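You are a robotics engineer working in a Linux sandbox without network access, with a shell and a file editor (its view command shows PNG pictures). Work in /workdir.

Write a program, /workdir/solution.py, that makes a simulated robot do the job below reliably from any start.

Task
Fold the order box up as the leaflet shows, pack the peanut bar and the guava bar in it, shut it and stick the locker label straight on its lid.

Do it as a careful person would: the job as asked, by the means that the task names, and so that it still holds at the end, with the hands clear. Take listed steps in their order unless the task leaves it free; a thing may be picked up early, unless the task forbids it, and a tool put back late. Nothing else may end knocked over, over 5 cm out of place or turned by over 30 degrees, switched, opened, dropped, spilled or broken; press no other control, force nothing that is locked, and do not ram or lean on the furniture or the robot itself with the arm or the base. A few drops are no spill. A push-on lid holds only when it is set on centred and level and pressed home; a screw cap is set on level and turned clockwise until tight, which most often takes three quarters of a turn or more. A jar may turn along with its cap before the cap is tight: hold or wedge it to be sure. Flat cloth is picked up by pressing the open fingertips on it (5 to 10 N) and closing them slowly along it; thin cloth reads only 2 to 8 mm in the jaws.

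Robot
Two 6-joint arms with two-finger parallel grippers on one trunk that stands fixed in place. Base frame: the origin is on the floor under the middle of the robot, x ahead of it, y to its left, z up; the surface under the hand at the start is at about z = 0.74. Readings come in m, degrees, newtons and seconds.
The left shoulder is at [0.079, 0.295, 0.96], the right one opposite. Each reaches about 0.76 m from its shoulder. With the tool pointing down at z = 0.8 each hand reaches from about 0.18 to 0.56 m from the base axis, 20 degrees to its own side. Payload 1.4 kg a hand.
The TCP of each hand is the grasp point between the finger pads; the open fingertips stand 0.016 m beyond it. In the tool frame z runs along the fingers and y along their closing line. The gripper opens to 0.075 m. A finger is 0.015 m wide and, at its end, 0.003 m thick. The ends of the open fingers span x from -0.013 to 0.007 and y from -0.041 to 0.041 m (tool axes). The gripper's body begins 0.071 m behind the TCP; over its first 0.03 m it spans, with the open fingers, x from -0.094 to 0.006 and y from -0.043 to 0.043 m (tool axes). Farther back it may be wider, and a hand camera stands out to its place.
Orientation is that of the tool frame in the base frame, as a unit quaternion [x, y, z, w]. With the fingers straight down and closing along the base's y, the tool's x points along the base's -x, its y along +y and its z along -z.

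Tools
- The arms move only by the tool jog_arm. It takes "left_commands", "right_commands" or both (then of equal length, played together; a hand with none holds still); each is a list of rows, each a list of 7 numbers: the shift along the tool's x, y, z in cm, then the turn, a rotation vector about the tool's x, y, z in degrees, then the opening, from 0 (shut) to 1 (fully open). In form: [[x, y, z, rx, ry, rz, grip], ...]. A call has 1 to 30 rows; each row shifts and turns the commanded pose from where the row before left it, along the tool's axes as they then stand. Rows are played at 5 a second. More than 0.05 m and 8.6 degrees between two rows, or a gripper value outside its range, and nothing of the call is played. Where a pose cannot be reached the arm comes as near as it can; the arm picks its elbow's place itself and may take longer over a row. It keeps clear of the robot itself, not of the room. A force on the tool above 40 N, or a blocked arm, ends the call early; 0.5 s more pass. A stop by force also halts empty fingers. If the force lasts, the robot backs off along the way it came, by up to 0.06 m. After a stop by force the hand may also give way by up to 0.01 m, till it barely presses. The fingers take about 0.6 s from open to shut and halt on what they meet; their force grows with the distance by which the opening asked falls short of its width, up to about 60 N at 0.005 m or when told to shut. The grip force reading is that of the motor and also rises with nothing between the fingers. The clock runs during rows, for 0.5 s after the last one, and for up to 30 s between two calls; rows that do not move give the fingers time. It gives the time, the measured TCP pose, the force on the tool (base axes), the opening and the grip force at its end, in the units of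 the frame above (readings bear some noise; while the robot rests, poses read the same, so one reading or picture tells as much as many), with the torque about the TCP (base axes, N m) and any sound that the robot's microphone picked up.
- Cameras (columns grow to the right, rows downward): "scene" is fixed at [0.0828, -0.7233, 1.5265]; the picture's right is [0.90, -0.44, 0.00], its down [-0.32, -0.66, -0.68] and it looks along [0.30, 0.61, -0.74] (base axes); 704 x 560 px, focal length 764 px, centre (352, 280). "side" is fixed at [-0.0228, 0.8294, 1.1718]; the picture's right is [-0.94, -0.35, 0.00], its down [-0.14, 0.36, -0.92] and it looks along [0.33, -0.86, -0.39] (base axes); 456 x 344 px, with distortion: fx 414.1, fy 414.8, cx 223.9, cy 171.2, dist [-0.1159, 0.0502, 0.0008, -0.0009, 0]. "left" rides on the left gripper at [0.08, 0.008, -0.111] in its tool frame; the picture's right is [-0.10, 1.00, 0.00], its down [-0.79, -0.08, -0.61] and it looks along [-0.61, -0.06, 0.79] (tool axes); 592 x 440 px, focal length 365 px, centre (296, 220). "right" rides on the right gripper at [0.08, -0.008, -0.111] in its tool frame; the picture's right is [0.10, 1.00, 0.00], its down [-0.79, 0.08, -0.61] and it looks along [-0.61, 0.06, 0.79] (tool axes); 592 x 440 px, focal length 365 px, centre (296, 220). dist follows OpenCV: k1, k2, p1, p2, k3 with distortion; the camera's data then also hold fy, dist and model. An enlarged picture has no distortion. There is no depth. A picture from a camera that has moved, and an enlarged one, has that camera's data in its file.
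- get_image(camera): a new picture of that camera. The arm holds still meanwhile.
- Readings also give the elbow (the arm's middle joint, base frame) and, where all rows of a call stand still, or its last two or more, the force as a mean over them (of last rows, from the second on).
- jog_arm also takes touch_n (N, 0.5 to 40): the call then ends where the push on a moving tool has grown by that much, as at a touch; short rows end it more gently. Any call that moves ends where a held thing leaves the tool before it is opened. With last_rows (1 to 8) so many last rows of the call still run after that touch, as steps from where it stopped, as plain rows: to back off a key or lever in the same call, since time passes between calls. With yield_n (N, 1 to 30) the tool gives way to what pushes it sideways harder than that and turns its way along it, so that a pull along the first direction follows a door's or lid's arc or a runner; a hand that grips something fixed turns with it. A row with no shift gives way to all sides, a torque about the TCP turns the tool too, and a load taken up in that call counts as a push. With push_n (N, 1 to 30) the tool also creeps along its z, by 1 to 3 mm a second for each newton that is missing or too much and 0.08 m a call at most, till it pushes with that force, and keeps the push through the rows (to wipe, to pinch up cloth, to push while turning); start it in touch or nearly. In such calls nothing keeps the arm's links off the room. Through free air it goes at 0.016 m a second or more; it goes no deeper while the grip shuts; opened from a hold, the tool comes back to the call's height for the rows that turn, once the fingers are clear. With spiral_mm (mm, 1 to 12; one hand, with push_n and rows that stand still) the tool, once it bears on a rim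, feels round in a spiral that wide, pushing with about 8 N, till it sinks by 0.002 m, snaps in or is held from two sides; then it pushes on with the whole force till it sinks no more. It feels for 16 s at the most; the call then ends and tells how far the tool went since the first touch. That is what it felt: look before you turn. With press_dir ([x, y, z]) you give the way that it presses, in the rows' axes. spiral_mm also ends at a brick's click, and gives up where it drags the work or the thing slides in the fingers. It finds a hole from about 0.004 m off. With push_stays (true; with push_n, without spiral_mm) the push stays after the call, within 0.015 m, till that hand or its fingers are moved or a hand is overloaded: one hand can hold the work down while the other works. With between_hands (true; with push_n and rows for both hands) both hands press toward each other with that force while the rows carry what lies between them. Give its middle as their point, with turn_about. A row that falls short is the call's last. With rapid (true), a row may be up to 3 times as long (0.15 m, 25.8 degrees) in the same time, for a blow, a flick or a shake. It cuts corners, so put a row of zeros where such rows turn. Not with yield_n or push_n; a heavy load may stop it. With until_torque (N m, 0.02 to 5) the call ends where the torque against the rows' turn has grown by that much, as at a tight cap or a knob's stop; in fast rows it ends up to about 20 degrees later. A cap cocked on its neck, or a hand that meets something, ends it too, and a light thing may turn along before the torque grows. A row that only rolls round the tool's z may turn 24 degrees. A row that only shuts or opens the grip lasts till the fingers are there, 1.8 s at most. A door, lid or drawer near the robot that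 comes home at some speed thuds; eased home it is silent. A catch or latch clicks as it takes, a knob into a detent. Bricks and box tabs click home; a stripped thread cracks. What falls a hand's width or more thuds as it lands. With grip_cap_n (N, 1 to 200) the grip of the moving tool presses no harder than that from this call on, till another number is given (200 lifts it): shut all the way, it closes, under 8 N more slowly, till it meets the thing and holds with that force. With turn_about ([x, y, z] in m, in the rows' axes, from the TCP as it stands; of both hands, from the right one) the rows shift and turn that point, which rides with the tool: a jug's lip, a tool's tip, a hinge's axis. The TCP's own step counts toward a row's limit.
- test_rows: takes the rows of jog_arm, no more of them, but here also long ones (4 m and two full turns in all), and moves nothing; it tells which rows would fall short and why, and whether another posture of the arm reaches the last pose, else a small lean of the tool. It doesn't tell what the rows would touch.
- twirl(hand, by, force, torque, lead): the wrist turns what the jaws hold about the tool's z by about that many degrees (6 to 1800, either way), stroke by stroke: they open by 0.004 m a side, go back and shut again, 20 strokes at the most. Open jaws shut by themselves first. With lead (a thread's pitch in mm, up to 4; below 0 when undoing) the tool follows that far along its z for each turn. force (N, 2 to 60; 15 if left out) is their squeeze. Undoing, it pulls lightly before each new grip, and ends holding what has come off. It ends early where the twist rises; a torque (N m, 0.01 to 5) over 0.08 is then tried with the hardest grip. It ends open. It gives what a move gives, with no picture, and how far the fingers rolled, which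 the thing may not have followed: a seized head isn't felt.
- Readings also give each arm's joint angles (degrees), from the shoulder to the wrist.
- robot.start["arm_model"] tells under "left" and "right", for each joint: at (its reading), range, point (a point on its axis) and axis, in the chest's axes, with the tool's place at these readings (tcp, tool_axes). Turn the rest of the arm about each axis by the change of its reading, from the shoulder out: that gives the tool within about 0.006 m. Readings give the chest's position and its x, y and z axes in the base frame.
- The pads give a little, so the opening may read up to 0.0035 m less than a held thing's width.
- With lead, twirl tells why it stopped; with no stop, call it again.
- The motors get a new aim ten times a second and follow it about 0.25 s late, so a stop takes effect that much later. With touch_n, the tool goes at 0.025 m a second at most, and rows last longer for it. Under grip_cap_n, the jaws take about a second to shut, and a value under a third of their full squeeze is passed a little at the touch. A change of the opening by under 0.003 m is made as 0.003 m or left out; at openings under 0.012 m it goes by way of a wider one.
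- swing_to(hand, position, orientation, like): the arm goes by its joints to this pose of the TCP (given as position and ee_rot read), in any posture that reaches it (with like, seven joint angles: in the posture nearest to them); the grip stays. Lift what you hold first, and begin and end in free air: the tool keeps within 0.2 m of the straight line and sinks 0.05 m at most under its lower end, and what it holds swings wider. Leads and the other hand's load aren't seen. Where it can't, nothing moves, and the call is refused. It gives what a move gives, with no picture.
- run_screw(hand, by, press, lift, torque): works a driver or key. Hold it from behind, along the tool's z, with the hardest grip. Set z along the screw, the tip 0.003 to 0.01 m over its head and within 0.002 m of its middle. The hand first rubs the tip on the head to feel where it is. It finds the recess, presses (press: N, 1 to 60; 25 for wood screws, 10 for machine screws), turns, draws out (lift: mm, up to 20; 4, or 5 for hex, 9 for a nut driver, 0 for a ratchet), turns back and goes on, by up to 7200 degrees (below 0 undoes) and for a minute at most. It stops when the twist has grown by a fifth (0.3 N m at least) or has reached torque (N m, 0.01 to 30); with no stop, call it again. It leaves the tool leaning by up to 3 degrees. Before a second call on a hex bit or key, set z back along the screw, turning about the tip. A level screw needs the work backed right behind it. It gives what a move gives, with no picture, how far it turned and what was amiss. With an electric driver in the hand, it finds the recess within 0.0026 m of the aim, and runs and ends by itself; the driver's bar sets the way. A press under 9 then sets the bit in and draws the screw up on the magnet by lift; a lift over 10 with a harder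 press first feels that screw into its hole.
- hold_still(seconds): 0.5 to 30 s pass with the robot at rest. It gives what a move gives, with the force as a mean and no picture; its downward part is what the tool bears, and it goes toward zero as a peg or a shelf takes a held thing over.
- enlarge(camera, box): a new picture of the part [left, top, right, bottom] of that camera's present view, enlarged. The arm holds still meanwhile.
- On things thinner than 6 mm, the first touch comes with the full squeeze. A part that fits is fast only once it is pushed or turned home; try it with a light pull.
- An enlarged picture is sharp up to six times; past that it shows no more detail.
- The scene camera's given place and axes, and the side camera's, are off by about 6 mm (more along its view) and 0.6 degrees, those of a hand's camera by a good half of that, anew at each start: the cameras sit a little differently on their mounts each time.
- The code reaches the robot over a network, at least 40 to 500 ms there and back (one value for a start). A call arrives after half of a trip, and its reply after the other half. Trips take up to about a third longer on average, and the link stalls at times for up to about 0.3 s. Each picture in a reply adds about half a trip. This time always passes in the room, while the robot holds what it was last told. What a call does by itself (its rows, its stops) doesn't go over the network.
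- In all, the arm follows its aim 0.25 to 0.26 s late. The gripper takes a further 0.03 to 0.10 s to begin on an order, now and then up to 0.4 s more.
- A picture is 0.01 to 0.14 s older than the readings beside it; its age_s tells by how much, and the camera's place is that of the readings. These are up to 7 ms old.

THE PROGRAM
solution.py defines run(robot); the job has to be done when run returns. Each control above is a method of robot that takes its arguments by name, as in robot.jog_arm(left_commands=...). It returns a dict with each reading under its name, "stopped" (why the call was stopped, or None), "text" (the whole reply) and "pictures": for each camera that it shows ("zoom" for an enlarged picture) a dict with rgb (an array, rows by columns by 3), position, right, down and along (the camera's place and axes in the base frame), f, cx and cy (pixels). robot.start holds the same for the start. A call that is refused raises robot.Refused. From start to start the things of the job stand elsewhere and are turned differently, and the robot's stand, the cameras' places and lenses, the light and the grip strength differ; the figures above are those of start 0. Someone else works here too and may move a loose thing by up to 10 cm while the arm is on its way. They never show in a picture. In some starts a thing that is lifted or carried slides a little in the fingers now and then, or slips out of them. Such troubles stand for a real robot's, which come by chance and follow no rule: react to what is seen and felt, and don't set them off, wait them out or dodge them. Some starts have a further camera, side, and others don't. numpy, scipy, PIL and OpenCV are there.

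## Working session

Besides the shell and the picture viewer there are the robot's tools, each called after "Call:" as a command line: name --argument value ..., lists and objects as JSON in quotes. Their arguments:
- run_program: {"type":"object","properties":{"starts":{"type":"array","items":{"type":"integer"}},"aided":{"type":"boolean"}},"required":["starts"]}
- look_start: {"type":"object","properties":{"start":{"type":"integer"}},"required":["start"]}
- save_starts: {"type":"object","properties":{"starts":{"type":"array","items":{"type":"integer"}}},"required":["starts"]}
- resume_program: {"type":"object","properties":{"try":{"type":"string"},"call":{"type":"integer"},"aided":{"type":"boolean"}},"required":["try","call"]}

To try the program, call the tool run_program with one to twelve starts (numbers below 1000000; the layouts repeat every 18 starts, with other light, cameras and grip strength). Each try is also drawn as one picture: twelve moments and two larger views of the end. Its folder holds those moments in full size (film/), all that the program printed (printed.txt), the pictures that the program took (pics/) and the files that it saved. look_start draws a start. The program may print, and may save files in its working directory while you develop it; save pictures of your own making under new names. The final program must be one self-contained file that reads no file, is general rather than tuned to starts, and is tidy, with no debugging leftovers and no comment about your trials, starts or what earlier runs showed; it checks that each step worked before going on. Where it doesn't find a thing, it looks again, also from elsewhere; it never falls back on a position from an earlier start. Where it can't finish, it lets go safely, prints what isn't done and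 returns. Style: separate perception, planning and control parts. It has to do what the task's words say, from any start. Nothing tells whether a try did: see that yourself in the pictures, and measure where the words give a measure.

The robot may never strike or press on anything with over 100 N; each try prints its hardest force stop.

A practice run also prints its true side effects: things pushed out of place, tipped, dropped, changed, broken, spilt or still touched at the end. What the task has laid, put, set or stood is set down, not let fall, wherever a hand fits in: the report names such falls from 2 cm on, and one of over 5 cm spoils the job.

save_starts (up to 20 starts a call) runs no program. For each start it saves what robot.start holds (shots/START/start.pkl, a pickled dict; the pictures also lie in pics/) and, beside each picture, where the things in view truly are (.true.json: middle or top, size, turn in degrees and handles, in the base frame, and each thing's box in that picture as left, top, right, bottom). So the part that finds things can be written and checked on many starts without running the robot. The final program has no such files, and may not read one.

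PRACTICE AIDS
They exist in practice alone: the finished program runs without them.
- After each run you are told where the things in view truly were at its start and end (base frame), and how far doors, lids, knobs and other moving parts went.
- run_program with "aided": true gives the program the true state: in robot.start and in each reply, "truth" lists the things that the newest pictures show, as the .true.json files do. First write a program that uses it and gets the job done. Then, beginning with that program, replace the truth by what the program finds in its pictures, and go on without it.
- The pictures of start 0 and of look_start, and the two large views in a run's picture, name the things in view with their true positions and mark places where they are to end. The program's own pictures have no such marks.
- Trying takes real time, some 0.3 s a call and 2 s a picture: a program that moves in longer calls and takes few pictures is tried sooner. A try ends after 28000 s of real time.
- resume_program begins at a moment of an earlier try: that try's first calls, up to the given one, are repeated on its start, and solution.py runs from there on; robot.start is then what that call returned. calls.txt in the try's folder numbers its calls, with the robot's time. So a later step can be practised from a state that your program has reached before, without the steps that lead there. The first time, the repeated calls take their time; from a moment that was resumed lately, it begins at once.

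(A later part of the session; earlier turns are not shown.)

View /workdir/tmp/ends_125.png

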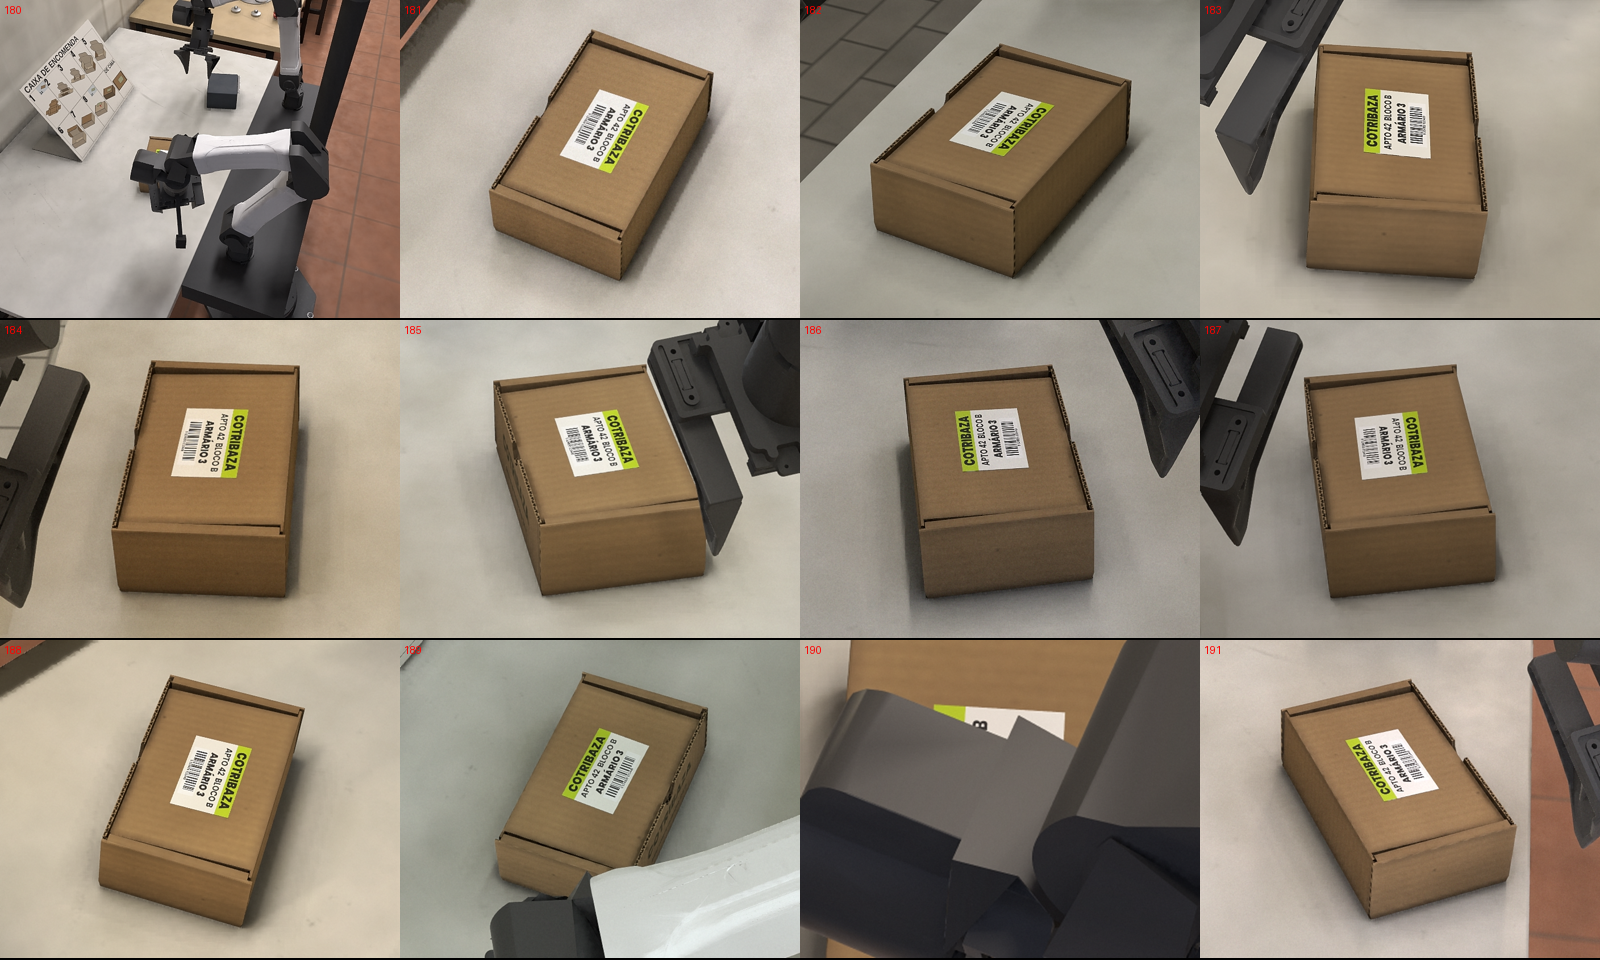

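Call:
run_program --starts '[192,193,194,195,196,197,199,204,206,210,211,214]'

```text
start 192: the program ran to its end; ended at 1685 s after 834 calls; force stops 1, the hardest at 40 N; side effects: none; picture: runs/126_start192/film.png
truly, at the start (base frame, m): order box middle [0.401, 0.138, 0.741], turned -79.0 degrees; peanut bar middle [0.453, 0.428, 0.748], turned 72.0 degrees; order box inside top [0.405, 0.139, 0.743], turned -79.0 degrees; guava bar middle [0.572, 0.396, 0.748], turned 25.0 degrees; locker label middle [0.559, -0.233, 0.815], turned -71.0 degrees; order box right front ear middle [0.341, 0.009, 0.741], turned to -0.0 degrees (shut 90.0, open 0.0); order box front wall middle [0.318, 0.121, 0.741], turned to 0.0 degrees (shut 90.0, open 0.0); order box right outer wall middle [0.425, 0.018, 0.741], turned to -0.0 degrees (shut 90.0, open 0.0); order box right wall top middle [0.432, -0.014, 0.741], turned to 0.0 degrees (shut 90.0, open 0.0); order box right inner wall middle [0.438, -0.045, 0.741], turned to 0.0 degrees (shut 90.0, open 0.0); order box left front ear middle [0.296, 0.234, 0.741], turned to -0.0 degrees (shut 90.0, open 0.0); order box right back ear middle [0.506, 0.042, 0.741], turned to 0.0 degrees (shut 90.0, open 0.0); order box back wall middle [0.485, 0.155, 0.741], turned to -0.0 degrees (shut 90.0, open 0.0); order box left outer wall middle [0.377, 0.258, 0.741], turned to -0.0 degrees (shut 90.0, open 0.0); order box left inner wall middle [0.364, 0.321, 0.741], turned to 0.0 degrees (shut 90.0, open 0.0); order box left wall top middle [0.371, 0.29, 0.741], turned to 0.0 degrees (shut 90.0, open 0.0)
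truly, at the end (base frame, m): order box middle [0.378, 0.041, 0.741], turned -92.0 degrees; peanut bar middle [0.377, 0.01, 0.751], turned 89.0 degrees; order box inside top [0.382, 0.041, 0.743], turned -92.0 degrees; guava bar middle [0.379, 0.075, 0.751], turned 88.0 degrees; locker label middle [0.375, 0.043, 0.799], turned -92.0 degrees; order box right wall top middle [0.375, -0.049, 0.8], turned to 89.6 degrees (shut 90.0, open 0.0); order box right front ear middle [0.343, -0.048, 0.769], turned to 89.5 degrees (shut 90.0, open 0.0); order box right outer wall middle [0.375, -0.052, 0.771], turned to 89.5 degrees (shut 90.0, open 0.0); order box left wall top middle [0.38, 0.132, 0.8], turned to 88.6 degrees (shut 90.0, open 0.0); order box left front ear middle [0.348, 0.132, 0.769], turned to 89.5 degrees (shut 90.0, open 0.0); order box right inner wall middle [0.376, -0.045, 0.771], turned to 89.7 degrees (shut 90.0, open 0.0); order box right lid wing middle [0.376, -0.039, 0.776], turned to 95.6 degrees (shut 90.0, open 0.0); order box right back ear middle [0.406, -0.05, 0.769], turned to 89.5 degrees (shut 90.0, open 0.0); order box left outer wall middle [0.38, 0.135, 0.771], turned to 89.5 degrees (shut 90.0, open 0.0); order box left inner wall middle [0.38, 0.128, 0.771], turned to 90.7 degrees (shut 90.0, open 0.0); order box left lid wing middle [0.38, 0.122, 0.776], turned to 93.3 degrees (shut 90.0, open 0.0)
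truly, parts that move: order box right front ear turns from 90 (shut) to 0 (open) degrees: -0 at the start, -29.4 to 152.9 on the way, 89.5 at the end; order box front wall turns from 90 (shut) to 0 (open) degrees: 0 at the start, 0 to 147.2 on the way, 89.2 at the end; order box right outer wall turns from 90 (shut) to 0 (open) degrees: -0 at the start, -0 to 90.4 on the way, 89.5 at the end; order box right wall top turns from 90 (shut) to 0 (open) degrees: 0 at the start, -0.1 to 94.7 on the way, 89.6 at the end; order box right inner wall turns from 90 (shut) to 0 (open) degrees: 0 at the start, 0 to 109.3 on the way, 89.7 at the end; order box left front ear turns from 90 (shut) to 0 (open) degrees: -0 at the start, -29.4 to 158.3 on the way, 89.5 at the end; order box right back ear turns from 90 (shut) to 0 (open) degrees: 0 at the start, -29.4 to 153.7 on the way, 89.5 at the end; order box back wall turns from 90 (shut) to 0 (open) degrees: -0 at the start, -0.8 to 148.5 on the way, 91.2 at the end

start 193: the program ran to its end; ended at 1309 s after 819 calls; force stops 0; side effects: none; picture: runs/126_start193/film.png
truly, at the start (base frame, m): order box middle [0.394, -0.121, 0.741], turned -113.0 degrees; peanut bar middle [0.315, 0.206, 0.748], turned -56.0 degrees; order box inside top [0.398, -0.123, 0.743], turned -113.0 degrees; guava bar middle [0.545, 0.093, 0.748], turned -110.0 degrees; locker label middle [0.522, -0.417, 0.815], turned -103.0 degrees; order box left front ear middle [0.361, 0.017, 0.741], turned to -0.0 degrees (shut 90.0, open 0.0); order box left wall top middle [0.454, 0.021, 0.741], turned to 0.0 degrees (shut 90.0, open 0.0); order box left inner wall middle [0.467, 0.051, 0.741], turned to 0.0 degrees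 (shut 90.0, open 0.0); order box left outer wall middle [0.442, -0.009, 0.741], turned to -0.0 degrees (shut 90.0, open 0.0); order box right front ear middle [0.272, -0.194, 0.741], turned to -0.0 degrees (shut 90.0, open 0.0); order box front wall middle [0.316, -0.088, 0.741], turned to 0.0 degrees (shut 90.0, open 0.0); order box right outer wall middle [0.346, -0.234, 0.741], turned to -0.0 degrees (shut 90.0, open 0.0); order box right wall top middle [0.334, -0.264, 0.741], turned to 0.0 degrees (shut 90.0, open 0.0); order box right inner wall middle [0.321, -0.293, 0.741], turned to 0.0 degrees (shut 90.0, open 0.0); order box right back ear middle [0.427, -0.26, 0.741], turned to 0.0 degrees (shut 90.0, open 0.0); order box left back ear middle [0.516, -0.048, 0.741], turned to 0.0 degrees (shut 90.0, open 0.0)
truly, at the end (base frame, m): order box middle [0.379, 0.037, 0.741], turned -90.0 degrees; peanut bar middle [0.378, 0.007, 0.751], turned -90.0 degrees; order box inside top [0.383, 0.037, 0.743], turned -90.0 degrees; guava bar middle [0.376, 0.071, 0.751], turned -91.0 degrees; locker label middle [0.378, 0.038, 0.799], turned -92.0 degrees; order box right wall top middle [0.379, -0.054, 0.8], turned to 89.4 degrees (shut 90.0, open 0.0); order box left wall top middle [0.38, 0.127, 0.8], turned to 89.1 degrees (shut 90.0, open 0.0); order box right outer wall middle [0.379, -0.057, 0.771], turned to 89.5 degrees (shut 90.0, open 0.0); order box left front ear middle [0.348, 0.127, 0.769], turned to 89.5 degrees (shut 90.0, open 0.0); order box right front ear middle [0.347, -0.053, 0.769], turned to 89.5 degrees (shut 90.0, open 0.0); order box right inner wall middle [0.379, -0.05, 0.771], turned to 89.9 degrees (shut 90.0, open 0.0); order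 box left outer wall middle [0.38, 0.13, 0.771], turned to 89.5 degrees (shut 90.0, open 0.0); order box right back ear middle [0.41, -0.053, 0.769], turned to 89.5 degrees (shut 90.0, open 0.0); order box right lid wing middle [0.38, -0.043, 0.776], turned to 94.9 degrees (shut 90.0, open 0.0); order box left inner wall middle [0.38, 0.123, 0.771], turned to 90.2 degrees (shut 90.0, open 0.0); order box left lid wing middle [0.38, 0.118, 0.776], turned to 92.8 degrees (shut 90.0, open 0.0)
truly, parts that move: order box left front ear turns from 90 (shut) to 0 (open) degrees: -0 at the start, -31.1 to 160.7 on the way, 89.5 at the end; order box left wall top turns from 90 (shut) to 0 (open) degrees: 0 at the start, -0.2 to 90.5 on the way, 89.1 at the end; order box left inner wall turns from 90 (shut) to 0 (open) degrees: 0 at the start, 0 to 101.8 on the way, 90.2 at the end; order box left outer wall turns from 90 (shut) to 0 (open) degrees: -0 at the start, -0 to 90.9 on the way, 89.5 at the end; order box right front ear turns from 90 (shut) to 0 (open) degrees: -0 at the start, -31.1 to 153.1 on the way, 89.5 at the end; order box front wall turns from 90 (shut) to 0 (open) degrees: 0 at the start, 0 to 147.6 on the way, 89.3 at the end; order box right outer wall turns from 90 (shut) to 0 (open) degrees: -0 at the start, -0 to 90.4 on the way, 89.5 at the end; order box right wall top turns from 90 (shut) to 0 (open) degrees: 0 at the start, -0.3 to 94.9 on the way, 89.4 at the end

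start 194: the program ran to its end; ended at 1376 s after 740 calls; force stops 0; side effects: none; picture: runs/126_start194/film.png
truly, at the start (base frame, m): order box middle [0.407, 0.168, 0.741], turned -121.0 degrees; peanut bar middle [0.453, 0.456, 0.748], turned 148.0 degrees; order box inside top [0.41, 0.166, 0.743], turned -121.0 degrees; guava bar middle [0.662, 0.25, 0.748], turned 70.0 degrees; locker label middle [0.542, -0.297, 0.815], turned -110.0 degrees; order box right inner wall middle [0.311, 0.008, 0.741], turned to 0.0 degrees (shut 90.0, open 0.0); order box front wall middle [0.334, 0.212, 0.741], turned to 0.0 degrees (shut 90.0, open 0.0); order box right wall top middle [0.327, 0.036, 0.741], turned to 0.0 degrees (shut 90.0, open 0.0); order box right outer wall middle [0.344, 0.063, 0.741], turned to -0.0 degrees (shut 90.0, open 0.0); order box left front ear middle [0.394, 0.31, 0.741], turned to -0.0 degrees (shut 90.0, open 0.0); order box right front ear middle [0.276, 0.113, 0.741], turned to -0.0 degrees (shut 90.0, open 0.0); order box right back ear middle [0.42, 0.027, 0.741], turned to 0.0 degrees (shut 90.0, open 0.0); order box left outer wall middle [0.47, 0.273, 0.741], turned to -0.0 degrees (shut 90.0, open 0.0); order box left wall top middle [0.487, 0.301, 0.741], turned to 0.0 degrees (shut 90.0, open 0.0); order box left inner wall middle [0.503, 0.328, 0.741], turned to 0.0 degrees (shut 90.0, open 0.0); order box back wall middle [0.48, 0.124, 0.741], turned to -0.0 degrees (shut 90.0, open 0.0)
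truly, at the end (base frame, m): order box middle [0.391, 0.025, 0.741], turned -92.0 degrees; peanut bar middle [0.392, -0.008, 0.751], turned 87.0 degrees; order box inside top [0.395, 0.025, 0.743], turned -92.0 degrees; guava bar middle [0.399, 0.058, 0.751], turned 87.0 degrees; locker label middle [0.39, 0.024, 0.799], turned -92.0 degrees; order box right wall top middle [0.388, -0.065, 0.8], turned to 90.1 degrees (shut 90.0, open 0.0); order box right outer wall middle [0.387, -0.069, 0.771], turned to 89.5 degrees (shut 90.0, open 0.0); order box right inner wall middle [0.388, -0.061, 0.771], turned to 89.2 degrees (shut 90.0, open 0.0); order box right front ear middle [0.356, -0.064, 0.77], turned to 89.5 degrees (shut 90.0, open 0.0); order box right back ear middle [0.418, -0.066, 0.769], turned to 89.5 degrees (shut 90.0, open 0.0); order box right lid wing middle [0.388, -0.055, 0.776], turned to 96.2 degrees (shut 90.0, open 0.0); order box left front ear middle [0.363, 0.116, 0.77], turned to 89.7 degrees (shut 90.0, open 0.0); order box left wall top middle [0.395, 0.115, 0.8], turned to 86.6 degrees (shut 90.0, open 0.0); label feeder middle [0.598, -0.317, 0.777], turned -110.0 degrees; order box left outer wall middle [0.396, 0.118, 0.771], turned to 89.5 degrees (shut 90.0, open 0.0); order box left inner wall middle [0.395, 0.111, 0.771], turned to 92.7 degrees (shut 90.0, open 0.0)
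truly, parts that move: order box right inner wall turns from 90 (shut) to 0 (open) degrees: 0 at the start, 0 to 110.1 on the way, 89.2 at the end; order box front wall turns from 90 (shut) to 0 (open) degrees: 0 at the start, 0 to 147 on the way, 89.2 at the end; order box right wall top turns from 90 (shut) to 0 (open) degrees: 0 at the start, -0.3 to 98.6 on the way, 90.1 at the end; order box right outer wall turns from 90 (shut) to 0 (open) degrees: -0 at the start, -0 to 90.4 on the way, 89.5 at the end; order box left front ear turns from 90 (shut) to 0 (open) degrees: -0 at the start, -27.9 to 170.4 on the way, 89.7 at the end; order box right front ear turns from 90 (shut) to 0 (open) degrees: -0 at the start, -27.9 to 155.7 on the way, 89.5 at the end; order box right back ear turns from 90 (shut) to 0 (open) degrees: 0 at the start, -31.9 to 153.2 on the way, 89.5 at the end; order box left outer wall turns from 90 (shut) to 0 (open) degrees: -0 at the start, -0.1 to 90.8 on the way, 89.5 at the end

start 195: the program ran to its end; ended at 1251 s after 775 calls; force stops 0; side effects: ob guava broken; picture: runs/126_start195/film.png
truly, at the start (base frame, m): order box middle [0.449, 0.084, 0.741], turned -97.0 degrees; peanut bar middle [0.443, 0.366, 0.748], turned -177.0 degrees; order box inside top [0.453, 0.084, 0.743], turned -97.0 degrees; guava bar middle [0.641, 0.304, 0.748], turned 1.0 degrees; locker label middle [0.603, -0.264, 0.815], turned -92.0 degrees; order box left front ear middle [0.38, 0.209, 0.741], turned to -0.0 degrees (shut 90.0, open 0.0); order box right front ear middle [0.351, -0.019, 0.741], turned to -0.0 degrees (shut 90.0, open 0.0); order box front wall middle [0.365, 0.095, 0.741], turned to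 0.0 degrees (shut 90.0, open 0.0); order box left outer wall middle [0.465, 0.206, 0.741], turned to -0.0 degrees (shut 90.0, open 0.0); order box left wall top middle [0.469, 0.238, 0.741], turned to 0.0 degrees (shut 90.0, open 0.0); order box left inner wall middle [0.473, 0.269, 0.741], turned to 0.0 degrees (shut 90.0, open 0.0); order box right wall top middle [0.43, -0.069, 0.741], turned to 0.0 degrees (shut 90.0, open 0.0); order box right inner wall middle [0.426, -0.101, 0.741], turned to 0.0 degrees (shut 90.0, open 0.0); order box right outer wall middle [0.434, -0.037, 0.741], turned to -0.0 degrees (shut 90.0, open 0.0); order box left back ear middle [0.547, 0.188, 0.741], turned to 0.0 degrees (shut 90.0, open 0.0); order box right back ear middle [0.518, -0.04, 0.741], turned to 0.0 degrees (shut 90.0, open 0.0)
truly, at the end (base frame, m): order box middle [0.388, 0.032, 0.741], turned -90.0 degrees; peanut bar middle [0.389, 0.001, 0.751], turned -90.0 degrees; order box inside top [0.392, 0.032, 0.743], turned -90.0 degrees; guava bar middle [0.386, 0.065, 0.751], turned 89.0 degrees; locker label middle [0.386, 0.031, 0.799], turned -89.0 degrees; order box right wall top middle [0.388, -0.058, 0.799], turned to 90.6 degrees (shut 90.0, open 0.0); order box right outer wall middle [0.388, -0.062, 0.771], turned to 89.5 degrees (shut 90.0, open 0.0); order box right front ear middle [0.356, -0.058, 0.769], turned to 89.5 degrees (shut 90.0, open 0.0); order box right inner wall middle [0.388, -0.055, 0.771], turned to 88.6 degrees (shut 90.0, open 0.0); order box right back ear middle [0.419, -0.058, 0.769], turned to 89.5 degrees (shut 90.0, open 0.0); order box right lid wing middle [0.388, -0.048, 0.776], turned to 95.7 degrees (shut 90.0,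 open 0.0); order box left wall top middle [0.387, 0.122, 0.8], turned to 88.7 degrees (shut 90.0, open 0.0); order box left front ear middle [0.355, 0.122, 0.769], turned to 89.5 degrees (shut 90.0, open 0.0); order box left outer wall middle [0.387, 0.125, 0.771], turned to 89.5 degrees (shut 90.0, open 0.0); order box left inner wall middle [0.387, 0.118, 0.771], turned to 90.6 degrees (shut 90.0, open 0.0); order box left lid wing middle [0.388, 0.111, 0.776], turned to 96.8 degrees (shut 90.0, open 0.0)
truly, parts that move: order box left front ear turns from 90 (shut) to 0 (open) degrees: -0 at the start, -28.9 to 157.2 on the way, 89.5 at the end; order box right front ear turns from 90 (shut) to 0 (open) degrees: -0 at the start, -28.9 to 153.3 on the way, 89.5 at the end; order box front wall turns from 90 (shut) to 0 (open) degrees: 0 at the start, 0 to 147.2 on the way, 89.3 at the end; order box left outer wall turns from 90 (shut) to 0 (open) degrees: -0 at the start, -0 to 90.5 on the way, 89.5 at the end; order box left wall top turns from 90 (shut) to 0 (open) degrees: 0 at the start, -0.2 to 97 on the way, 88.7 at the end; order box left inner wall turns from 90 (shut) to 0 (open) degrees: 0 at the start, 0 to 109.8 on the way, 90.6 at the end; order box right wall top turns from 90 (shut) to 0 (open) degrees: 0 at the start, -0.2 to 98.6 on the way, 90.6 at the end; order box right inner wall turns from 90 (shut) to 0 (open) degrees: 0 at the start, 0 to 109.2 on the way, 88.6 at the end

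start 196: the program ran to its end; ended at 1399 s after 878 calls; force stops 0; side effects: none; picture: runs/126_start196/film.png
truly, at the start (base frame, m): order box middle [0.251, 0.02, 0.741], turned -64.0 degrees; peanut bar middle [0.29, 0.287, 0.748], turned -146.0 degrees; order box inside top [0.254, 0.021, 0.743], turned -64.0 degrees; guava bar middle [0.431, 0.332, 0.748], turned -130.0 degrees; locker label middle [0.474, -0.346, 0.815], turned -51.0 degrees; order box right wall top middle [0.319, -0.119, 0.741], turned to 0.0 degrees (shut 90.0, open 0.0); order box right outer wall middle [0.305, -0.09, 0.741], turned to -0.0 degrees (shut 90.0, open 0.0); order box right inner wall middle [0.333, -0.148, 0.741], turned to 0.0 degrees (shut 90.0, open 0.0); order box right front ear middle [0.226, -0.121, 0.741], turned to -0.0 degrees (shut 90.0, open 0.0); order box right back ear middle [0.377, -0.046, 0.741], turned to 0.0 degrees (shut 90.0, open 0.0); order box front wall middle [0.174, -0.018, 0.741], turned to 0.0 degrees (shut 90.0, open 0.0); order box back wall middle [0.327, 0.058, 0.741], turned to -0.0 degrees (shut 90.0, open 0.0); order box left back ear middle [0.275, 0.16, 0.741], turned to 0.0 degrees (shut 90.0, open 0.0); order box right lid wing middle [0.449, 0.003, 0.741], turned to 0.0 degrees (shut 90.0, open 0.0); order box left lid wing middle [0.357, 0.188, 0.741], turned to 0.0 degrees (shut 90.0, open 0.0); order box left outer wall middle [0.196, 0.129, 0.741], turned to -0.0 degrees (shut 90.0, open 0.0)
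truly, at the end (base frame, m): order box middle [0.391, 0.035, 0.741], turned -62.0 degrees; peanut bar middle [0.407, 0.009, 0.751], turned -62.0 degrees; order box inside top [0.395, 0.037, 0.743], turned -62.0 degrees; guava bar middle [0.378, 0.066, 0.751], turned -62.0 degrees; locker label middle [0.391, 0.037, 0.799], turned -62.0 degrees; label feeder middle [0.521, -0.308, 0.777], turned -51.0 degrees; order box right wall top middle [0.433, -0.044, 0.8], turned to 89.2 degrees (shut 90.0, open 0.0); order box right front ear middle [0.405, -0.059, 0.77], turned to 89.5 degrees (shut 90.0, open 0.0); order box right outer wall middle [0.435, -0.047, 0.771], turned to 89.5 degrees (shut 90.0, open 0.0); order box right inner wall middle [0.432, -0.041, 0.771], turned to 90.1 degrees (shut 90.0, open 0.0); order box right lid wing middle [0.429, -0.036, 0.776], turned to 93.8 degrees (shut 90.0, open 0.0); order box right back ear middle [0.461, -0.03, 0.769], turned to 89.5 degrees (shut 90.0, open 0.0); order box left wall top middle [0.349, 0.115, 0.8], turned to 86.7 degrees (shut 90.0, open 0.0); order box left outer wall middle [0.348, 0.118, 0.771], turned to 89.5 degrees (shut 90.0, open 0.0); order box left back ear middle [0.377, 0.13, 0.769], turned to 89.5 degrees (shut 90.0, open 0.0); order box front wall middle [0.341, 0.009, 0.77], turned to 89.2 degrees (shut 90.0, open 0.0)
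truly, parts that move: order box right wall top turns from 90 (shut) to 0 (open) degrees: 0 at the start, -0.1 to 98.2 on the way, 89.2 at the end; order box right outer wall turns from 90 (shut) to 0 (open) degrees: -0 at the start, -0 to 90.5 on the way, 89.5 at the end; order box right inner wall turns from 90 (shut) to 0 (open) degrees: 0 at the start, 0 to 108.7 on the way, 90.1 at the end; order box right front ear turns from 90 (shut) to 0 (open) degrees: -0 at the start, -29 to 156.2 on the way, 89.5 at the end; order box right back ear turns from 90 (shut) to 0 (open) degrees: 0 at the start, -27.9 to 154.9 on the way, 89.5 at the end; order box front wall turns from 90 (shut) to 0 (open) degrees: 0 at the start, 0 to 147.2 on the way, 89.2 at the end; order box back wall turns from 90 (shut) to 0 (open) degrees: -0 at the start, -0 to 148.1 on the way, 91.2 at the end; order box left back ear turns from 90 (shut) to 0 (open) degrees: 0 at the start, -27.9 to 154.3 on the way, 89.5 at the end

start 197: the program ran to its end; ended at 1497 s after 885 calls; force stops 0; side effects: none; picture: runs/126_start197/film.png
truly, at the start (base frame, m): order box middle [0.329, 0.022, 0.741], turned -93.0 degrees; peanut bar middle [0.217, 0.393, 0.748], turned 100.0 degrees; order box inside top [0.333, 0.022, 0.743], turned -93.0 degrees; guava bar middle [0.435, 0.34, 0.748], turned 19.0 degrees; locker label middle [0.405, -0.236, 0.815], turned -94.0 degrees; order box right outer wall middle [0.322, -0.1, 0.741], turned to -0.0 degrees (shut 90.0, open 0.0); order box left inner wall middle [0.341, 0.208, 0.741], turned to 0.0 degrees (shut 90.0, open 0.0); order box right wall top middle [0.32, -0.133, 0.741], turned to 0.0 degrees (shut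 90.0, open 0.0); order box left wall top middle [0.339, 0.177, 0.741], turned to 0.0 degrees (shut 90.0, open 0.0); order box right back ear middle [0.406, -0.098, 0.741], turned to 0.0 degrees (shut 90.0, open 0.0); order box right front ear middle [0.238, -0.088, 0.741], turned to -0.0 degrees (shut 90.0, open 0.0); order box right inner wall middle [0.318, -0.164, 0.741], turned to 0.0 degrees (shut 90.0, open 0.0); order box left outer wall middle [0.337, 0.144, 0.741], turned to -0.0 degrees (shut 90.0, open 0.0); order box left front ear middle [0.252, 0.142, 0.741], turned to -0.0 degrees (shut 90.0, open 0.0); order box back wall middle [0.415, 0.017, 0.741], turned to -0.0 degrees (shut 90.0, open 0.0); order box front wall middle [0.244, 0.027, 0.741], turned to 0.0 degrees (shut 90.0, open 0.0)
truly, at the end (base frame, m): order box middle [0.396, 0.1, 0.741], turned -91.0 degrees; peanut bar middle [0.402, 0.068, 0.751], turned 90.0 degrees; order box inside top [0.4, 0.1, 0.743], turned -91.0 degrees; guava bar middle [0.396, 0.134, 0.751], turned 89.0 degrees; locker label middle [0.396, 0.099, 0.799], turned -90.0 degrees; label feeder middle [0.465, -0.24, 0.777], turned -94.0 degrees; order box left wall top middle [0.397, 0.19, 0.8], turned to 89.3 degrees (shut 90.0, open 0.0); order box left front ear middle [0.365, 0.19, 0.77], turned to 89.5 degrees (shut 90.0, open 0.0); order box left outer wall middle [0.397, 0.193, 0.771], turned to 89.5 degrees (shut 90.0, open 0.0); order box left inner wall middle [0.397, 0.186, 0.771], turned to 90.0 degrees (shut 90.0, open 0.0); order box left lid wing middle [0.398, 0.18, 0.776], turned to 95.0 degrees (shut 90.0, open 0.0); order box left back ear middle [0.428, 0.19, 0.769], turned to 89.5 degrees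 (shut 90.0, open 0.0); order box lid middle [0.397, 0.1, 0.797], turned to 91.2 degrees (shut 90.0, open 0.0); order box front wall middle [0.34, 0.101, 0.77], turned to 89.2 degrees (shut 90.0, open 0.0); order box tuck flap middle [0.343, 0.1, 0.769], turned to 88.4 degrees (shut 90.0, open 0.0); order box right wall top middle [0.395, 0.01, 0.8], turned to 90.3 degrees (shut 90.0, open 0.0)
truly, parts that move: order box right outer wall turns from 90 (shut) to 0 (open) degrees: -0 at the start, -0 to 90.5 on the way, 89.5 at the end; order box left inner wall turns from 90 (shut) to 0 (open) degrees: 0 at the start, 0 to 108.9 on the way, 90 at the end; order box right wall top turns from 90 (shut) to 0 (open) degrees: 0 at the start, -0.1 to 93.5 on the way, 90.3 at the end; order box left wall top turns from 90 (shut) to 0 (open) degrees: 0 at the start, -0.2 to 95 on the way, 89.3 at the end; order box right back ear turns from 90 (shut) to 0 (open) degrees: 0 at the start, -27.8 to 156 on the way, 89.5 at the end; order box right front ear turns from 90 (shut) to 0 (open) degrees: -0 at the start, -32.6 to 151.1 on the way, 89.5 at the end; order box right inner wall turns from 90 (shut) to 0 (open) degrees: 0 at the start, 0 to 99.6 on the way, 89 at the end; order box left outer wall turns from 90 (shut) to 0 (open) degrees: -0 at the start, -0 to 90.4 on the way, 89.5 at the end

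start 199: the program ran to its end; ended at 1354 s after 836 calls; force stops 0; side effects: none; picture: runs/126_start199/film.png
truly, at the start (base frame, m): order box middle [0.265, 0.152, 0.741], turned -100.0 degrees; peanut bar middle [0.433, 0.394, 0.748], turned -55.0 degrees; order box inside top [0.269, 0.151, 0.743], turned -100.0 degrees; guava bar middle [0.231, 0.493, 0.748], turned -31.0 degrees; locker label middle [0.44, -0.245, 0.815], turned -91.0 degrees; order box right outer wall middle [0.243, 0.032, 0.741], turned to -0.0 degrees (shut 90.0, open 0.0); order box right wall top middle [0.237, 0.0, 0.741], turned to 0.0 degrees (shut 90.0, open 0.0); order box left inner wall middle [0.299, 0.336, 0.741], turned to 0.0 degrees (shut 90.0, open 0.0); order box right back ear middle [0.327, 0.024, 0.741], turned to 0.0 degrees (shut 90.0, open 0.0); order box right front ear middle [0.162, 0.054, 0.741], turned to -0.0 degrees (shut 90.0, open 0.0); order box right inner wall middle [0.232, -0.031, 0.741], turned to 0.0 degrees (shut 90.0, open 0.0); order box left wall top middle [0.293, 0.304, 0.741], turned to 0.0 degrees (shut 90.0, open 0.0); order box back wall middle [0.35, 0.137, 0.741], turned to -0.0 degrees (shut 90.0, open 0.0); order box front wall middle [0.181, 0.167, 0.741], turned to 0.0 degrees (shut 90.0, open 0.0); order box left outer wall middle [0.287, 0.273, 0.741], turned to -0.0 degrees (shut 90.0, open 0.0); order box left front ear middle [0.203, 0.28, 0.741], turned to -0.0 degrees (shut 90.0, open 0.0)
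truly, at the end (base frame, m): order box middle [0.369, 0.108, 0.741], turned -90.0 degrees; peanut bar middle [0.37, 0.078, 0.751], turned -91.0 degrees; order box inside top [0.373, 0.108, 0.743], turned -90.0 degrees; guava bar middle [0.37, 0.141, 0.751], turned -91.0 degrees; locker label middle [0.369, 0.108, 0.799], turned -91.0 degrees; order box left wall top middle [0.37, 0.198, 0.8], turned to 88.9 degrees (shut 90.0, open 0.0); order box left front ear middle [0.338, 0.198, 0.77], turned to 89.5 degrees (shut 90.0, open 0.0); order box left outer wall middle [0.37, 0.201, 0.771], turned to 89.5 degrees (shut 90.0, open 0.0); order box left lid wing middle [0.37, 0.189, 0.776], turned to 92.9 degrees (shut 90.0, open 0.0); order box left inner wall middle [0.37, 0.194, 0.771], turned to 90.4 degrees (shut 90.0, open 0.0); label feeder middle [0.5, -0.246, 0.777], turned -91.0 degrees; order box left back ear middle [0.401, 0.197, 0.769], turned to 89.5 degrees (shut 90.0, open 0.0); order box front wall middle [0.312, 0.108, 0.77], turned to 89.2 degrees (shut 90.0, open 0.0); order box tuck flap middle [0.315, 0.108, 0.769], turned to 88.4 degrees (shut 90.0, open 0.0); order box lid middle [0.369, 0.108, 0.797], turned to 91.2 degrees (shut 90.0, open 0.0); order box right wall top middle [0.368, 0.017, 0.8], turned to 89.5 degrees (shut 90.0, open 0.0)
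truly, parts that move: order box right outer wall turns from 90 (shut) to 0 (open) degrees: -0 at the start, -0 to 90.5 on the way, 89.5 at the end; order box right wall top turns from 90 (shut) to 0 (open) degrees: 0 at the start, -0.2 to 98.5 on the way, 89.5 at the end; order box left inner wall turns from 90 (shut) to 0 (open) degrees: 0 at the start, 0 to 108.2 on the way, 90.4 at the end; order box right back ear turns from 90 (shut) to 0 (open) degrees: 0 at the start, -27.7 to 156.9 on the way, 89.5 at the end; order box right front ear turns from 90 (shut) to 0 (open) degrees: -0 at the start, -34.3 to 152.5 on the way, 89.5 at the end; order box right inner wall turns from 90 (shut) to 0 (open) degrees: 0 at the start, 0 to 98.9 on the way, 89.8 at the end; order box left wall top turns from 90 (shut) to 0 (open) degrees: 0 at the start, -0.2 to 98.4 on the way, 88.9 at the end; order box back wall turns from 90 (shut) to 0 (open) degrees: -0 at the start, -0 to 147.6 on the way, 91.2 at the end

start 204: the program ran to its end; ended at 417 s after 253 calls; force stops 0; side effects: ob box right front ear is still touched; picture: runs/126_start204/film.png
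truly, at the start (base frame, m): order box middle [0.383, 0.064, 0.741], turned -81.0 degrees; peanut bar middle [0.291, 0.34, 0.748], turned -121.0 degrees; order box inside top [0.386, 0.065, 0.743], turned -81.0 degrees; guava bar middle [0.489, 0.389, 0.748], turned 20.0 degrees; locker label middle [0.399, -0.27, 0.815], turned -128.0 degrees; order box right front ear middle [0.317, -0.062, 0.741], turned to -0.0 degrees (shut 90.0, open 0.0); order box front wall middle [0.298, 0.051, 0.741], turned to 0.0 degrees (shut 90.0, open 0.0); order box right outer wall middle [0.401, -0.057, 0.741], turned to -0.0 degrees (shut 90.0, open 0.0); order box right wall top middle [0.406, -0.089, 0.741], turned to 0.0 degrees (shut 90.0, open 0.0); order box right inner wall middle [0.411, -0.121, 0.741], turned to 0.0 degrees (shut 90.0, open 0.0); order box left inner wall middle [0.355, 0.249, 0.741], turned to 0.0 degrees (shut 90.0, open 0.0); order box left wall top middle [0.359, 0.217, 0.741], turned to 0.0 degrees (shut 90.0, open 0.0); order box left outer wall middle [0.364, 0.185, 0.741], turned to -0.0 degrees (shut 90.0, open 0.0); order box left front ear middle [0.282, 0.165, 0.741], turned to -0.0 degrees (shut 90.0, open 0.0); order box right back ear middle [0.483, -0.037, 0.741], turned to 0.0 degrees (shut 90.0, open 0.0); order box left back ear middle [0.449, 0.19, 0.741], turned to 0.0 degrees (shut 90.0, open 0.0)
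truly, at the end (base frame, m): order box middle [0.268, 0.118, 0.742], turned -125.0 degrees; peanut bar middle [0.379, 0.513, 0.748], turned -90.0 degrees; order box inside top [0.272, 0.116, 0.744], turned -125.0 degrees; guava bar middle [0.489, 0.389, 0.748], turned 20.0 degrees; locker label middle [0.399, -0.27, 0.815], turned -128.0 degrees; order box left front ear middle [0.281, 0.248, 0.77], turned to -18.3 degrees (shut 90.0, open 0.0); label feeder middle [0.446, -0.307, 0.777], turned -128.0 degrees; order box left lid wing middle [0.388, 0.161, 0.855], turned to 0.2 degrees (shut 90.0, open 0.0); order box front wall middle [0.223, 0.15, 0.77], turned to 92.9 degrees (shut 90.0, open 0.0); order box left outer wall middle [0.338, 0.219, 0.742], turned to -0.1 degrees (shut 90.0, open 0.0); order box left wall top middle [0.356, 0.246, 0.742], turned to 0.1 degrees (shut 90.0, open 0.0); order box left inner wall middle [0.374, 0.272, 0.743], turned to 0.0 degrees (shut 90.0, open 0.0); order box tuck flap middle [0.339, 0.069, 0.933], turned to 1.0 degrees (shut 90.0, open 0.0); order box lid middle [0.33, 0.076, 0.854], turned to 1.4 degrees (shut 90.0, open 0.0); order box left back ear middle [0.384, 0.178, 0.77], turned to -0.2 degrees (shut 90.0, open 0.0); order box right lid wing middle [0.271, -0.009, 0.854], turned to 0.2 degrees (shut 90.0, open 0.0)
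truly, parts that move: order box right front ear turns from 90 (shut) to 0 (open) degrees: -0 at the start, -41.7 to -0 on the way, -21.8 at the end; order box front wall turns from 90 (shut) to 0 (open) degrees: 0 at the start, 0 to 150.1 on the way, 92.9 at the end; order box right outer wall turns from 90 (shut) to 0 (open) degrees: -0 at the start, -0 to 2.9 on the way, 0.2 at the end; order box right wall top turns from 90 (shut) to 0 (open) degrees: 0 at the start, 0 to 0 on the way, -0 at the end; order box right inner wall turns from 90 (shut) to 0 (open) degrees: 0 at the start, 0 to 0 on the way, 0 at the end; order box left inner wall turns from 90 (shut) to 0 (open) degrees: 0 at the start, 0 to 0.6 on the way, 0 at the end; order box left wall top turns from 90 (shut) to 0 (open) degrees: 0 at the start, -0.1 to 1 on the way, 0.1 at the end; order box left outer wall turns from 90 (shut) to 0 (open) degrees: -0 at the start, -1.1 to 2.3 on the way, -0.1 at the end
Stopped at 'back wall': the box can't be held there. Not done: back wall, left back ear, left front ear, right back ear, right front ear, left back ear, left front ear, right back ear, right front ear, left side wall, right side wall, packing the peanut bar, packing the guava bar, tuck flap, left wing, right wing, shutting the lid, laying the label, pressing the label on.

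start 206: the program ran to its end; ended at 1353 s after 873 calls; force stops 0; side effects: none; picture: runs/126_start206/film.png
truly, at the start (base frame, m): order box middle [0.255, 0.04, 0.741], turned -97.0 degrees; peanut bar middle [0.293, 0.349, 0.748], turned -24.0 degrees; order box inside top [0.259, 0.039, 0.743], turned -97.0 degrees; guava bar middle [0.476, 0.243, 0.748], turned 57.0 degrees; locker label middle [0.448, -0.336, 0.815], turned -70.0 degrees; order box right outer wall middle [0.24, -0.082, 0.741], turned to -0.0 degrees (shut 90.0, open 0.0); order box right wall top middle [0.236, -0.114, 0.741], turned to 0.0 degrees (shut 90.0, open 0.0); order box right back ear middle [0.324, -0.085, 0.741], turned to 0.0 degrees (shut 90.0, open 0.0); order box right inner wall middle [0.232, -0.146, 0.741], turned to 0.0 degrees (shut 90.0, open 0.0); order box right front ear middle [0.157, -0.064, 0.741], turned to -0.0 degrees (shut 90.0, open 0.0); order box back wall middle [0.34, 0.029, 0.741], turned to -0.0 degrees (shut 90.0, open 0.0); order box left inner wall middle [0.278, 0.225, 0.741], turned to 0.0 degrees (shut 90.0, open 0.0); order box left wall top middle [0.274, 0.193, 0.741], turned to 0.0 degrees (shut 90.0, open 0.0); order box left back ear middle [0.353, 0.143, 0.741], turned to 0.0 degrees (shut 90.0, open 0.0); order box left outer wall middle [0.27, 0.161, 0.741], turned to -0.0 degrees (shut 90.0, open 0.0); order box right lid wing middle [0.411, -0.084, 0.741], turned to 0.0 degrees (shut 90.0, open 0.0)
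truly, at the end (base frame, m): order box middle [0.385, 0.042, 0.741], turned -61.0 degrees; peanut bar middle [0.402, 0.018, 0.751], turned -61.0 degrees; order box inside top [0.389, 0.044, 0.743], turned -61.0 degrees; guava bar middle [0.371, 0.071, 0.751], turned 119.0 degrees; locker label middle [0.388, 0.043, 0.799], turned -62.0 degrees; label feeder middle [0.504, -0.316, 0.777], turned -70.0 degrees; order box left wall top middle [0.341, 0.121, 0.8], turned to 87.5 degrees (shut 90.0, open 0.0); order box left back ear middle [0.368, 0.136, 0.769], turned to 89.5 degrees (shut 90.0, open 0.0); order box right wall top middle [0.429, -0.037, 0.8], turned to 88.9 degrees (shut 90.0, open 0.0); order box right front ear middle [0.401, -0.052, 0.77], turned to 89.5 degrees (shut 90.0, open 0.0); order box left outer wall middle [0.339, 0.124, 0.771], turned to 89.5 degrees (shut 90.0, open 0.0); order box left inner wall middle [0.343, 0.118, 0.771], turned to 91.7 degrees (shut 90.0, open 0.0); order box left lid wing middle [0.346, 0.112, 0.776], turned to 94.7 degrees (shut 90.0, open 0.0); order box right outer wall middle [0.431, -0.04, 0.771], turned to 89.5 degrees (shut 90.0, open 0.0); order box left front ear middle [0.313, 0.105, 0.77], turned to 89.5 degrees (shut 90.0, open 0.0); order box right inner wall middle [0.427, -0.033, 0.771], turned to 90.4 degrees (shut 90.0, open 0.0)
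truly, parts that move: order box right outer wall turns from 90 (shut) to 0 (open) degrees: -0 at the start, -0 to 90.4 on the way, 89.5 at the end; order box right wall top turns from 90 (shut) to 0 (open) degrees: 0 at the start, -0.2 to 96 on the way, 88.9 at the end; order box right back ear turns from 90 (shut) to 0 (open) degrees: 0 at the start, -27.8 to 153.6 on the way, 89.5 at the end; order box right inner wall turns from 90 (shut) to 0 (open) degrees: 0 at the start, 0 to 111.2 on the way, 90.4 at the end; order box right front ear turns from 90 (shut) to 0 (open) degrees: -0 at the start, -29.7 to 152.9 on the way, 89.5 at the end; order box back wall turns from 90 (shut) to 0 (open) degrees: -0 at the start, -0 to 147.8 on the way, 91.2 at the end; order box left inner wall turns from 90 (shut) to 0 (open) degrees: 0 at the start, 0 to 109.9 on the way, 91.7 at the end; order box left wall top turns from 90 (shut) to 0 (open) degrees: 0 at the start, -0.1 to 96.1 on the way, 87.5 at the end

start 210: the program ran to its end; ended at 1301 s after 777 calls; force stops 0; side effects: none; picture: runs/126_start210/film.png
truly, at the start (base frame, m): order box middle [0.401, 0.138, 0.741], turned -79.0 degrees; peanut bar middle [0.453, 0.428, 0.748], turned 72.0 degrees; order box inside top [0.405, 0.139, 0.743], turned -79.0 degrees; guava bar middle [0.572, 0.396, 0.748], turned 25.0 degrees; locker label middle [0.559, -0.233, 0.815], turned -71.0 degrees; order box right front ear middle [0.341, 0.009, 0.741], turned to -0.0 degrees (shut 90.0, open 0.0); order box front wall middle [0.318, 0.121, 0.741], turned to 0.0 degrees (shut 90.0, open 0.0); order box right outer wall middle [0.425, 0.018, 0.741], turned to -0.0 degrees (shut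 90.0, open 0.0); order box right wall top middle [0.432, -0.014, 0.741], turned to 0.0 degrees (shut 90.0, open 0.0); order box right inner wall middle [0.438, -0.045, 0.741], turned to 0.0 degrees (shut 90.0, open 0.0); order box left front ear middle [0.296, 0.234, 0.741], turned to -0.0 degrees (shut 90.0, open 0.0); order box right back ear middle [0.506, 0.042, 0.741], turned to 0.0 degrees (shut 90.0, open 0.0); order box back wall middle [0.485, 0.155, 0.741], turned to -0.0 degrees (shut 90.0, open 0.0); order box left outer wall middle [0.377, 0.258, 0.741], turned to -0.0 degrees (shut 90.0, open 0.0); order box left wall top middle [0.371, 0.29, 0.741], turned to 0.0 degrees (shut 90.0, open 0.0); order box left inner wall middle [0.364, 0.321, 0.741], turned to 0.0 degrees (shut 90.0, open 0.0)
truly, at the end (base frame, m): order box middle [0.373, 0.042, 0.741], turned -88.0 degrees; peanut bar middle [0.374, 0.009, 0.751], turned 92.0 degrees; order box inside top [0.377, 0.042, 0.743], turned -88.0 degrees; guava bar middle [0.373, 0.075, 0.751], turned 92.0 degrees; locker label middle [0.372, 0.046, 0.799], turned -89.0 degrees; order box right wall top middle [0.376, -0.048, 0.799], turned to 90.7 degrees (shut 90.0, open 0.0); order box left wall top middle [0.371, 0.132, 0.8], turned to 89.9 degrees (shut 90.0, open 0.0); order box left front ear middle [0.339, 0.131, 0.77], turned to 89.5 degrees (shut 90.0, open 0.0); order box right front ear middle [0.344, -0.049, 0.77], turned to 89.5 degrees (shut 90.0, open 0.0); order box right outer wall middle [0.376, -0.052, 0.771], turned to 89.5 degrees (shut 90.0, open 0.0); order box right inner wall middle [0.376, -0.044, 0.771], turned to 88.6 degrees (shut 90.0, open 0.0); order box left outer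 wall middle [0.371, 0.135, 0.771], turned to 89.5 degrees (shut 90.0, open 0.0); order box right lid wing middle [0.376, -0.038, 0.776], turned to 94.7 degrees (shut 90.0, open 0.0); order box left inner wall middle [0.371, 0.128, 0.771], turned to 89.4 degrees (shut 90.0, open 0.0); order box left lid wing middle [0.371, 0.122, 0.776], turned to 95.0 degrees (shut 90.0, open 0.0); order box right back ear middle [0.407, -0.047, 0.769], turned to 89.5 degrees (shut 90.0, open 0.0)
truly, parts that move: order box right front ear turns from 90 (shut) to 0 (open) degrees: -0 at the start, -37.8 to 151.7 on the way, 89.5 at the end; order box front wall turns from 90 (shut) to 0 (open) degrees: 0 at the start, 0 to 149 on the way, 89.2 at the end; order box right outer wall turns from 90 (shut) to 0 (open) degrees: -0 at the start, -0 to 90.4 on the way, 89.5 at the end; order box right wall top turns from 90 (shut) to 0 (open) degrees: 0 at the start, -0.3 to 98.9 on the way, 90.7 at the end; order box right inner wall turns from 90 (shut) to 0 (open) degrees: 0 at the start, 0 to 99.8 on the way, 88.6 at the end; order box left front ear turns from 90 (shut) to 0 (open) degrees: -0 at the start, -37.8 to 154.2 on the way, 89.5 at the end; order box right back ear turns from 90 (shut) to 0 (open) degrees: 0 at the start, -27.3 to 153.9 on the way, 89.5 at the end; order box back wall turns from 90 (shut) to 0 (open) degrees: -0 at the start, -0 to 147.4 on the way, 91.2 at the end

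start 211: the program ran to its end; ended at 1310 s after 785 calls; force stops 0; side effects: none; picture: runs/126_start211/film.png
truly, at the start (base frame, m): order box middle [0.394, -0.121, 0.741], turned -113.0 degrees; peanut bar middle [0.315, 0.206, 0.748], turned -56.0 degrees; order box inside top [0.398, -0.123, 0.743], turned -113.0 degrees; guava bar middle [0.545, 0.093, 0.748], turned -110.0 degrees; locker label middle [0.522, -0.417, 0.815], turned -103.0 degrees; order box left front ear middle [0.361, 0.017, 0.741], turned to -0.0 degrees (shut 90.0, open 0.0); order box right outer wall middle [0.346, -0.234, 0.741], turned to -0.0 degrees (shut 90.0, open 0.0); order box right wall top middle [0.334, -0.264, 0.741], turned to 0.0 degrees (shut 90.0, open 0.0); order box right front ear middle [0.272, -0.194, 0.741], turned to -0.0 degrees (shut 90.0, open 0.0); order box right inner wall middle [0.321, -0.293, 0.741], turned to 0.0 degrees (shut 90.0, open 0.0); order box left wall top middle [0.454, 0.021, 0.741], turned to 0.0 degrees (shut 90.0, open 0.0); order box left inner wall middle [0.467, 0.051, 0.741], turned to 0.0 degrees (shut 90.0, open 0.0); order box left outer wall middle [0.442, -0.009, 0.741], turned to -0.0 degrees (shut 90.0, open 0.0); order box right back ear middle [0.427, -0.26, 0.741], turned to 0.0 degrees (shut 90.0, open 0.0); order box front wall middle [0.316, -0.088, 0.741], turned to 0.0 degrees (shut 90.0, open 0.0); order box back wall middle [0.473, -0.155, 0.741], turned to -0.0 degrees (shut 90.0, open 0.0)
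truly, at the end (base frame, m): order box middle [0.389, 0.024, 0.741], turned -89.0 degrees; peanut bar middle [0.388, -0.008, 0.751], turned -90.0 degrees; order box inside top [0.393, 0.024, 0.743], turned -89.0 degrees; guava bar middle [0.39, 0.057, 0.751], turned -89.0 degrees; locker label middle [0.386, 0.024, 0.799], turned -89.0 degrees; order box right wall top middle [0.391, -0.066, 0.799], turned to 90.7 degrees (shut 90.0, open 0.0); order box right outer wall middle [0.391, -0.069, 0.771], turned to 89.5 degrees (shut 90.0, open 0.0); order box right front ear middle [0.359, -0.067, 0.769], turned to 89.5 degrees (shut 90.0, open 0.0); order box right inner wall middle [0.391, -0.062, 0.771], turned to 88.6 degrees (shut 90.0, open 0.0); order box right lid wing middle [0.391, -0.057, 0.776], turned to 93.2 degrees (shut 90.0, open 0.0); order box right back ear middle [0.422, -0.065, 0.769], turned to 89.5 degrees (shut 90.0, open 0.0); order box left wall top middle [0.387, 0.114, 0.799], turned to 90.9 degrees (shut 90.0, open 0.0); order box left front ear middle [0.355, 0.114, 0.769], turned to 89.5 degrees (shut 90.0, open 0.0); order box left outer wall middle [0.387, 0.118, 0.771], turned to 89.5 degrees (shut 90.0, open 0.0); order box left inner wall middle [0.387, 0.111, 0.771], turned to 88.3 degrees (shut 90.0, open 0.0); order box left lid wing middle [0.388, 0.105, 0.776], turned to 94.1 degrees (shut 90.0, open 0.0)
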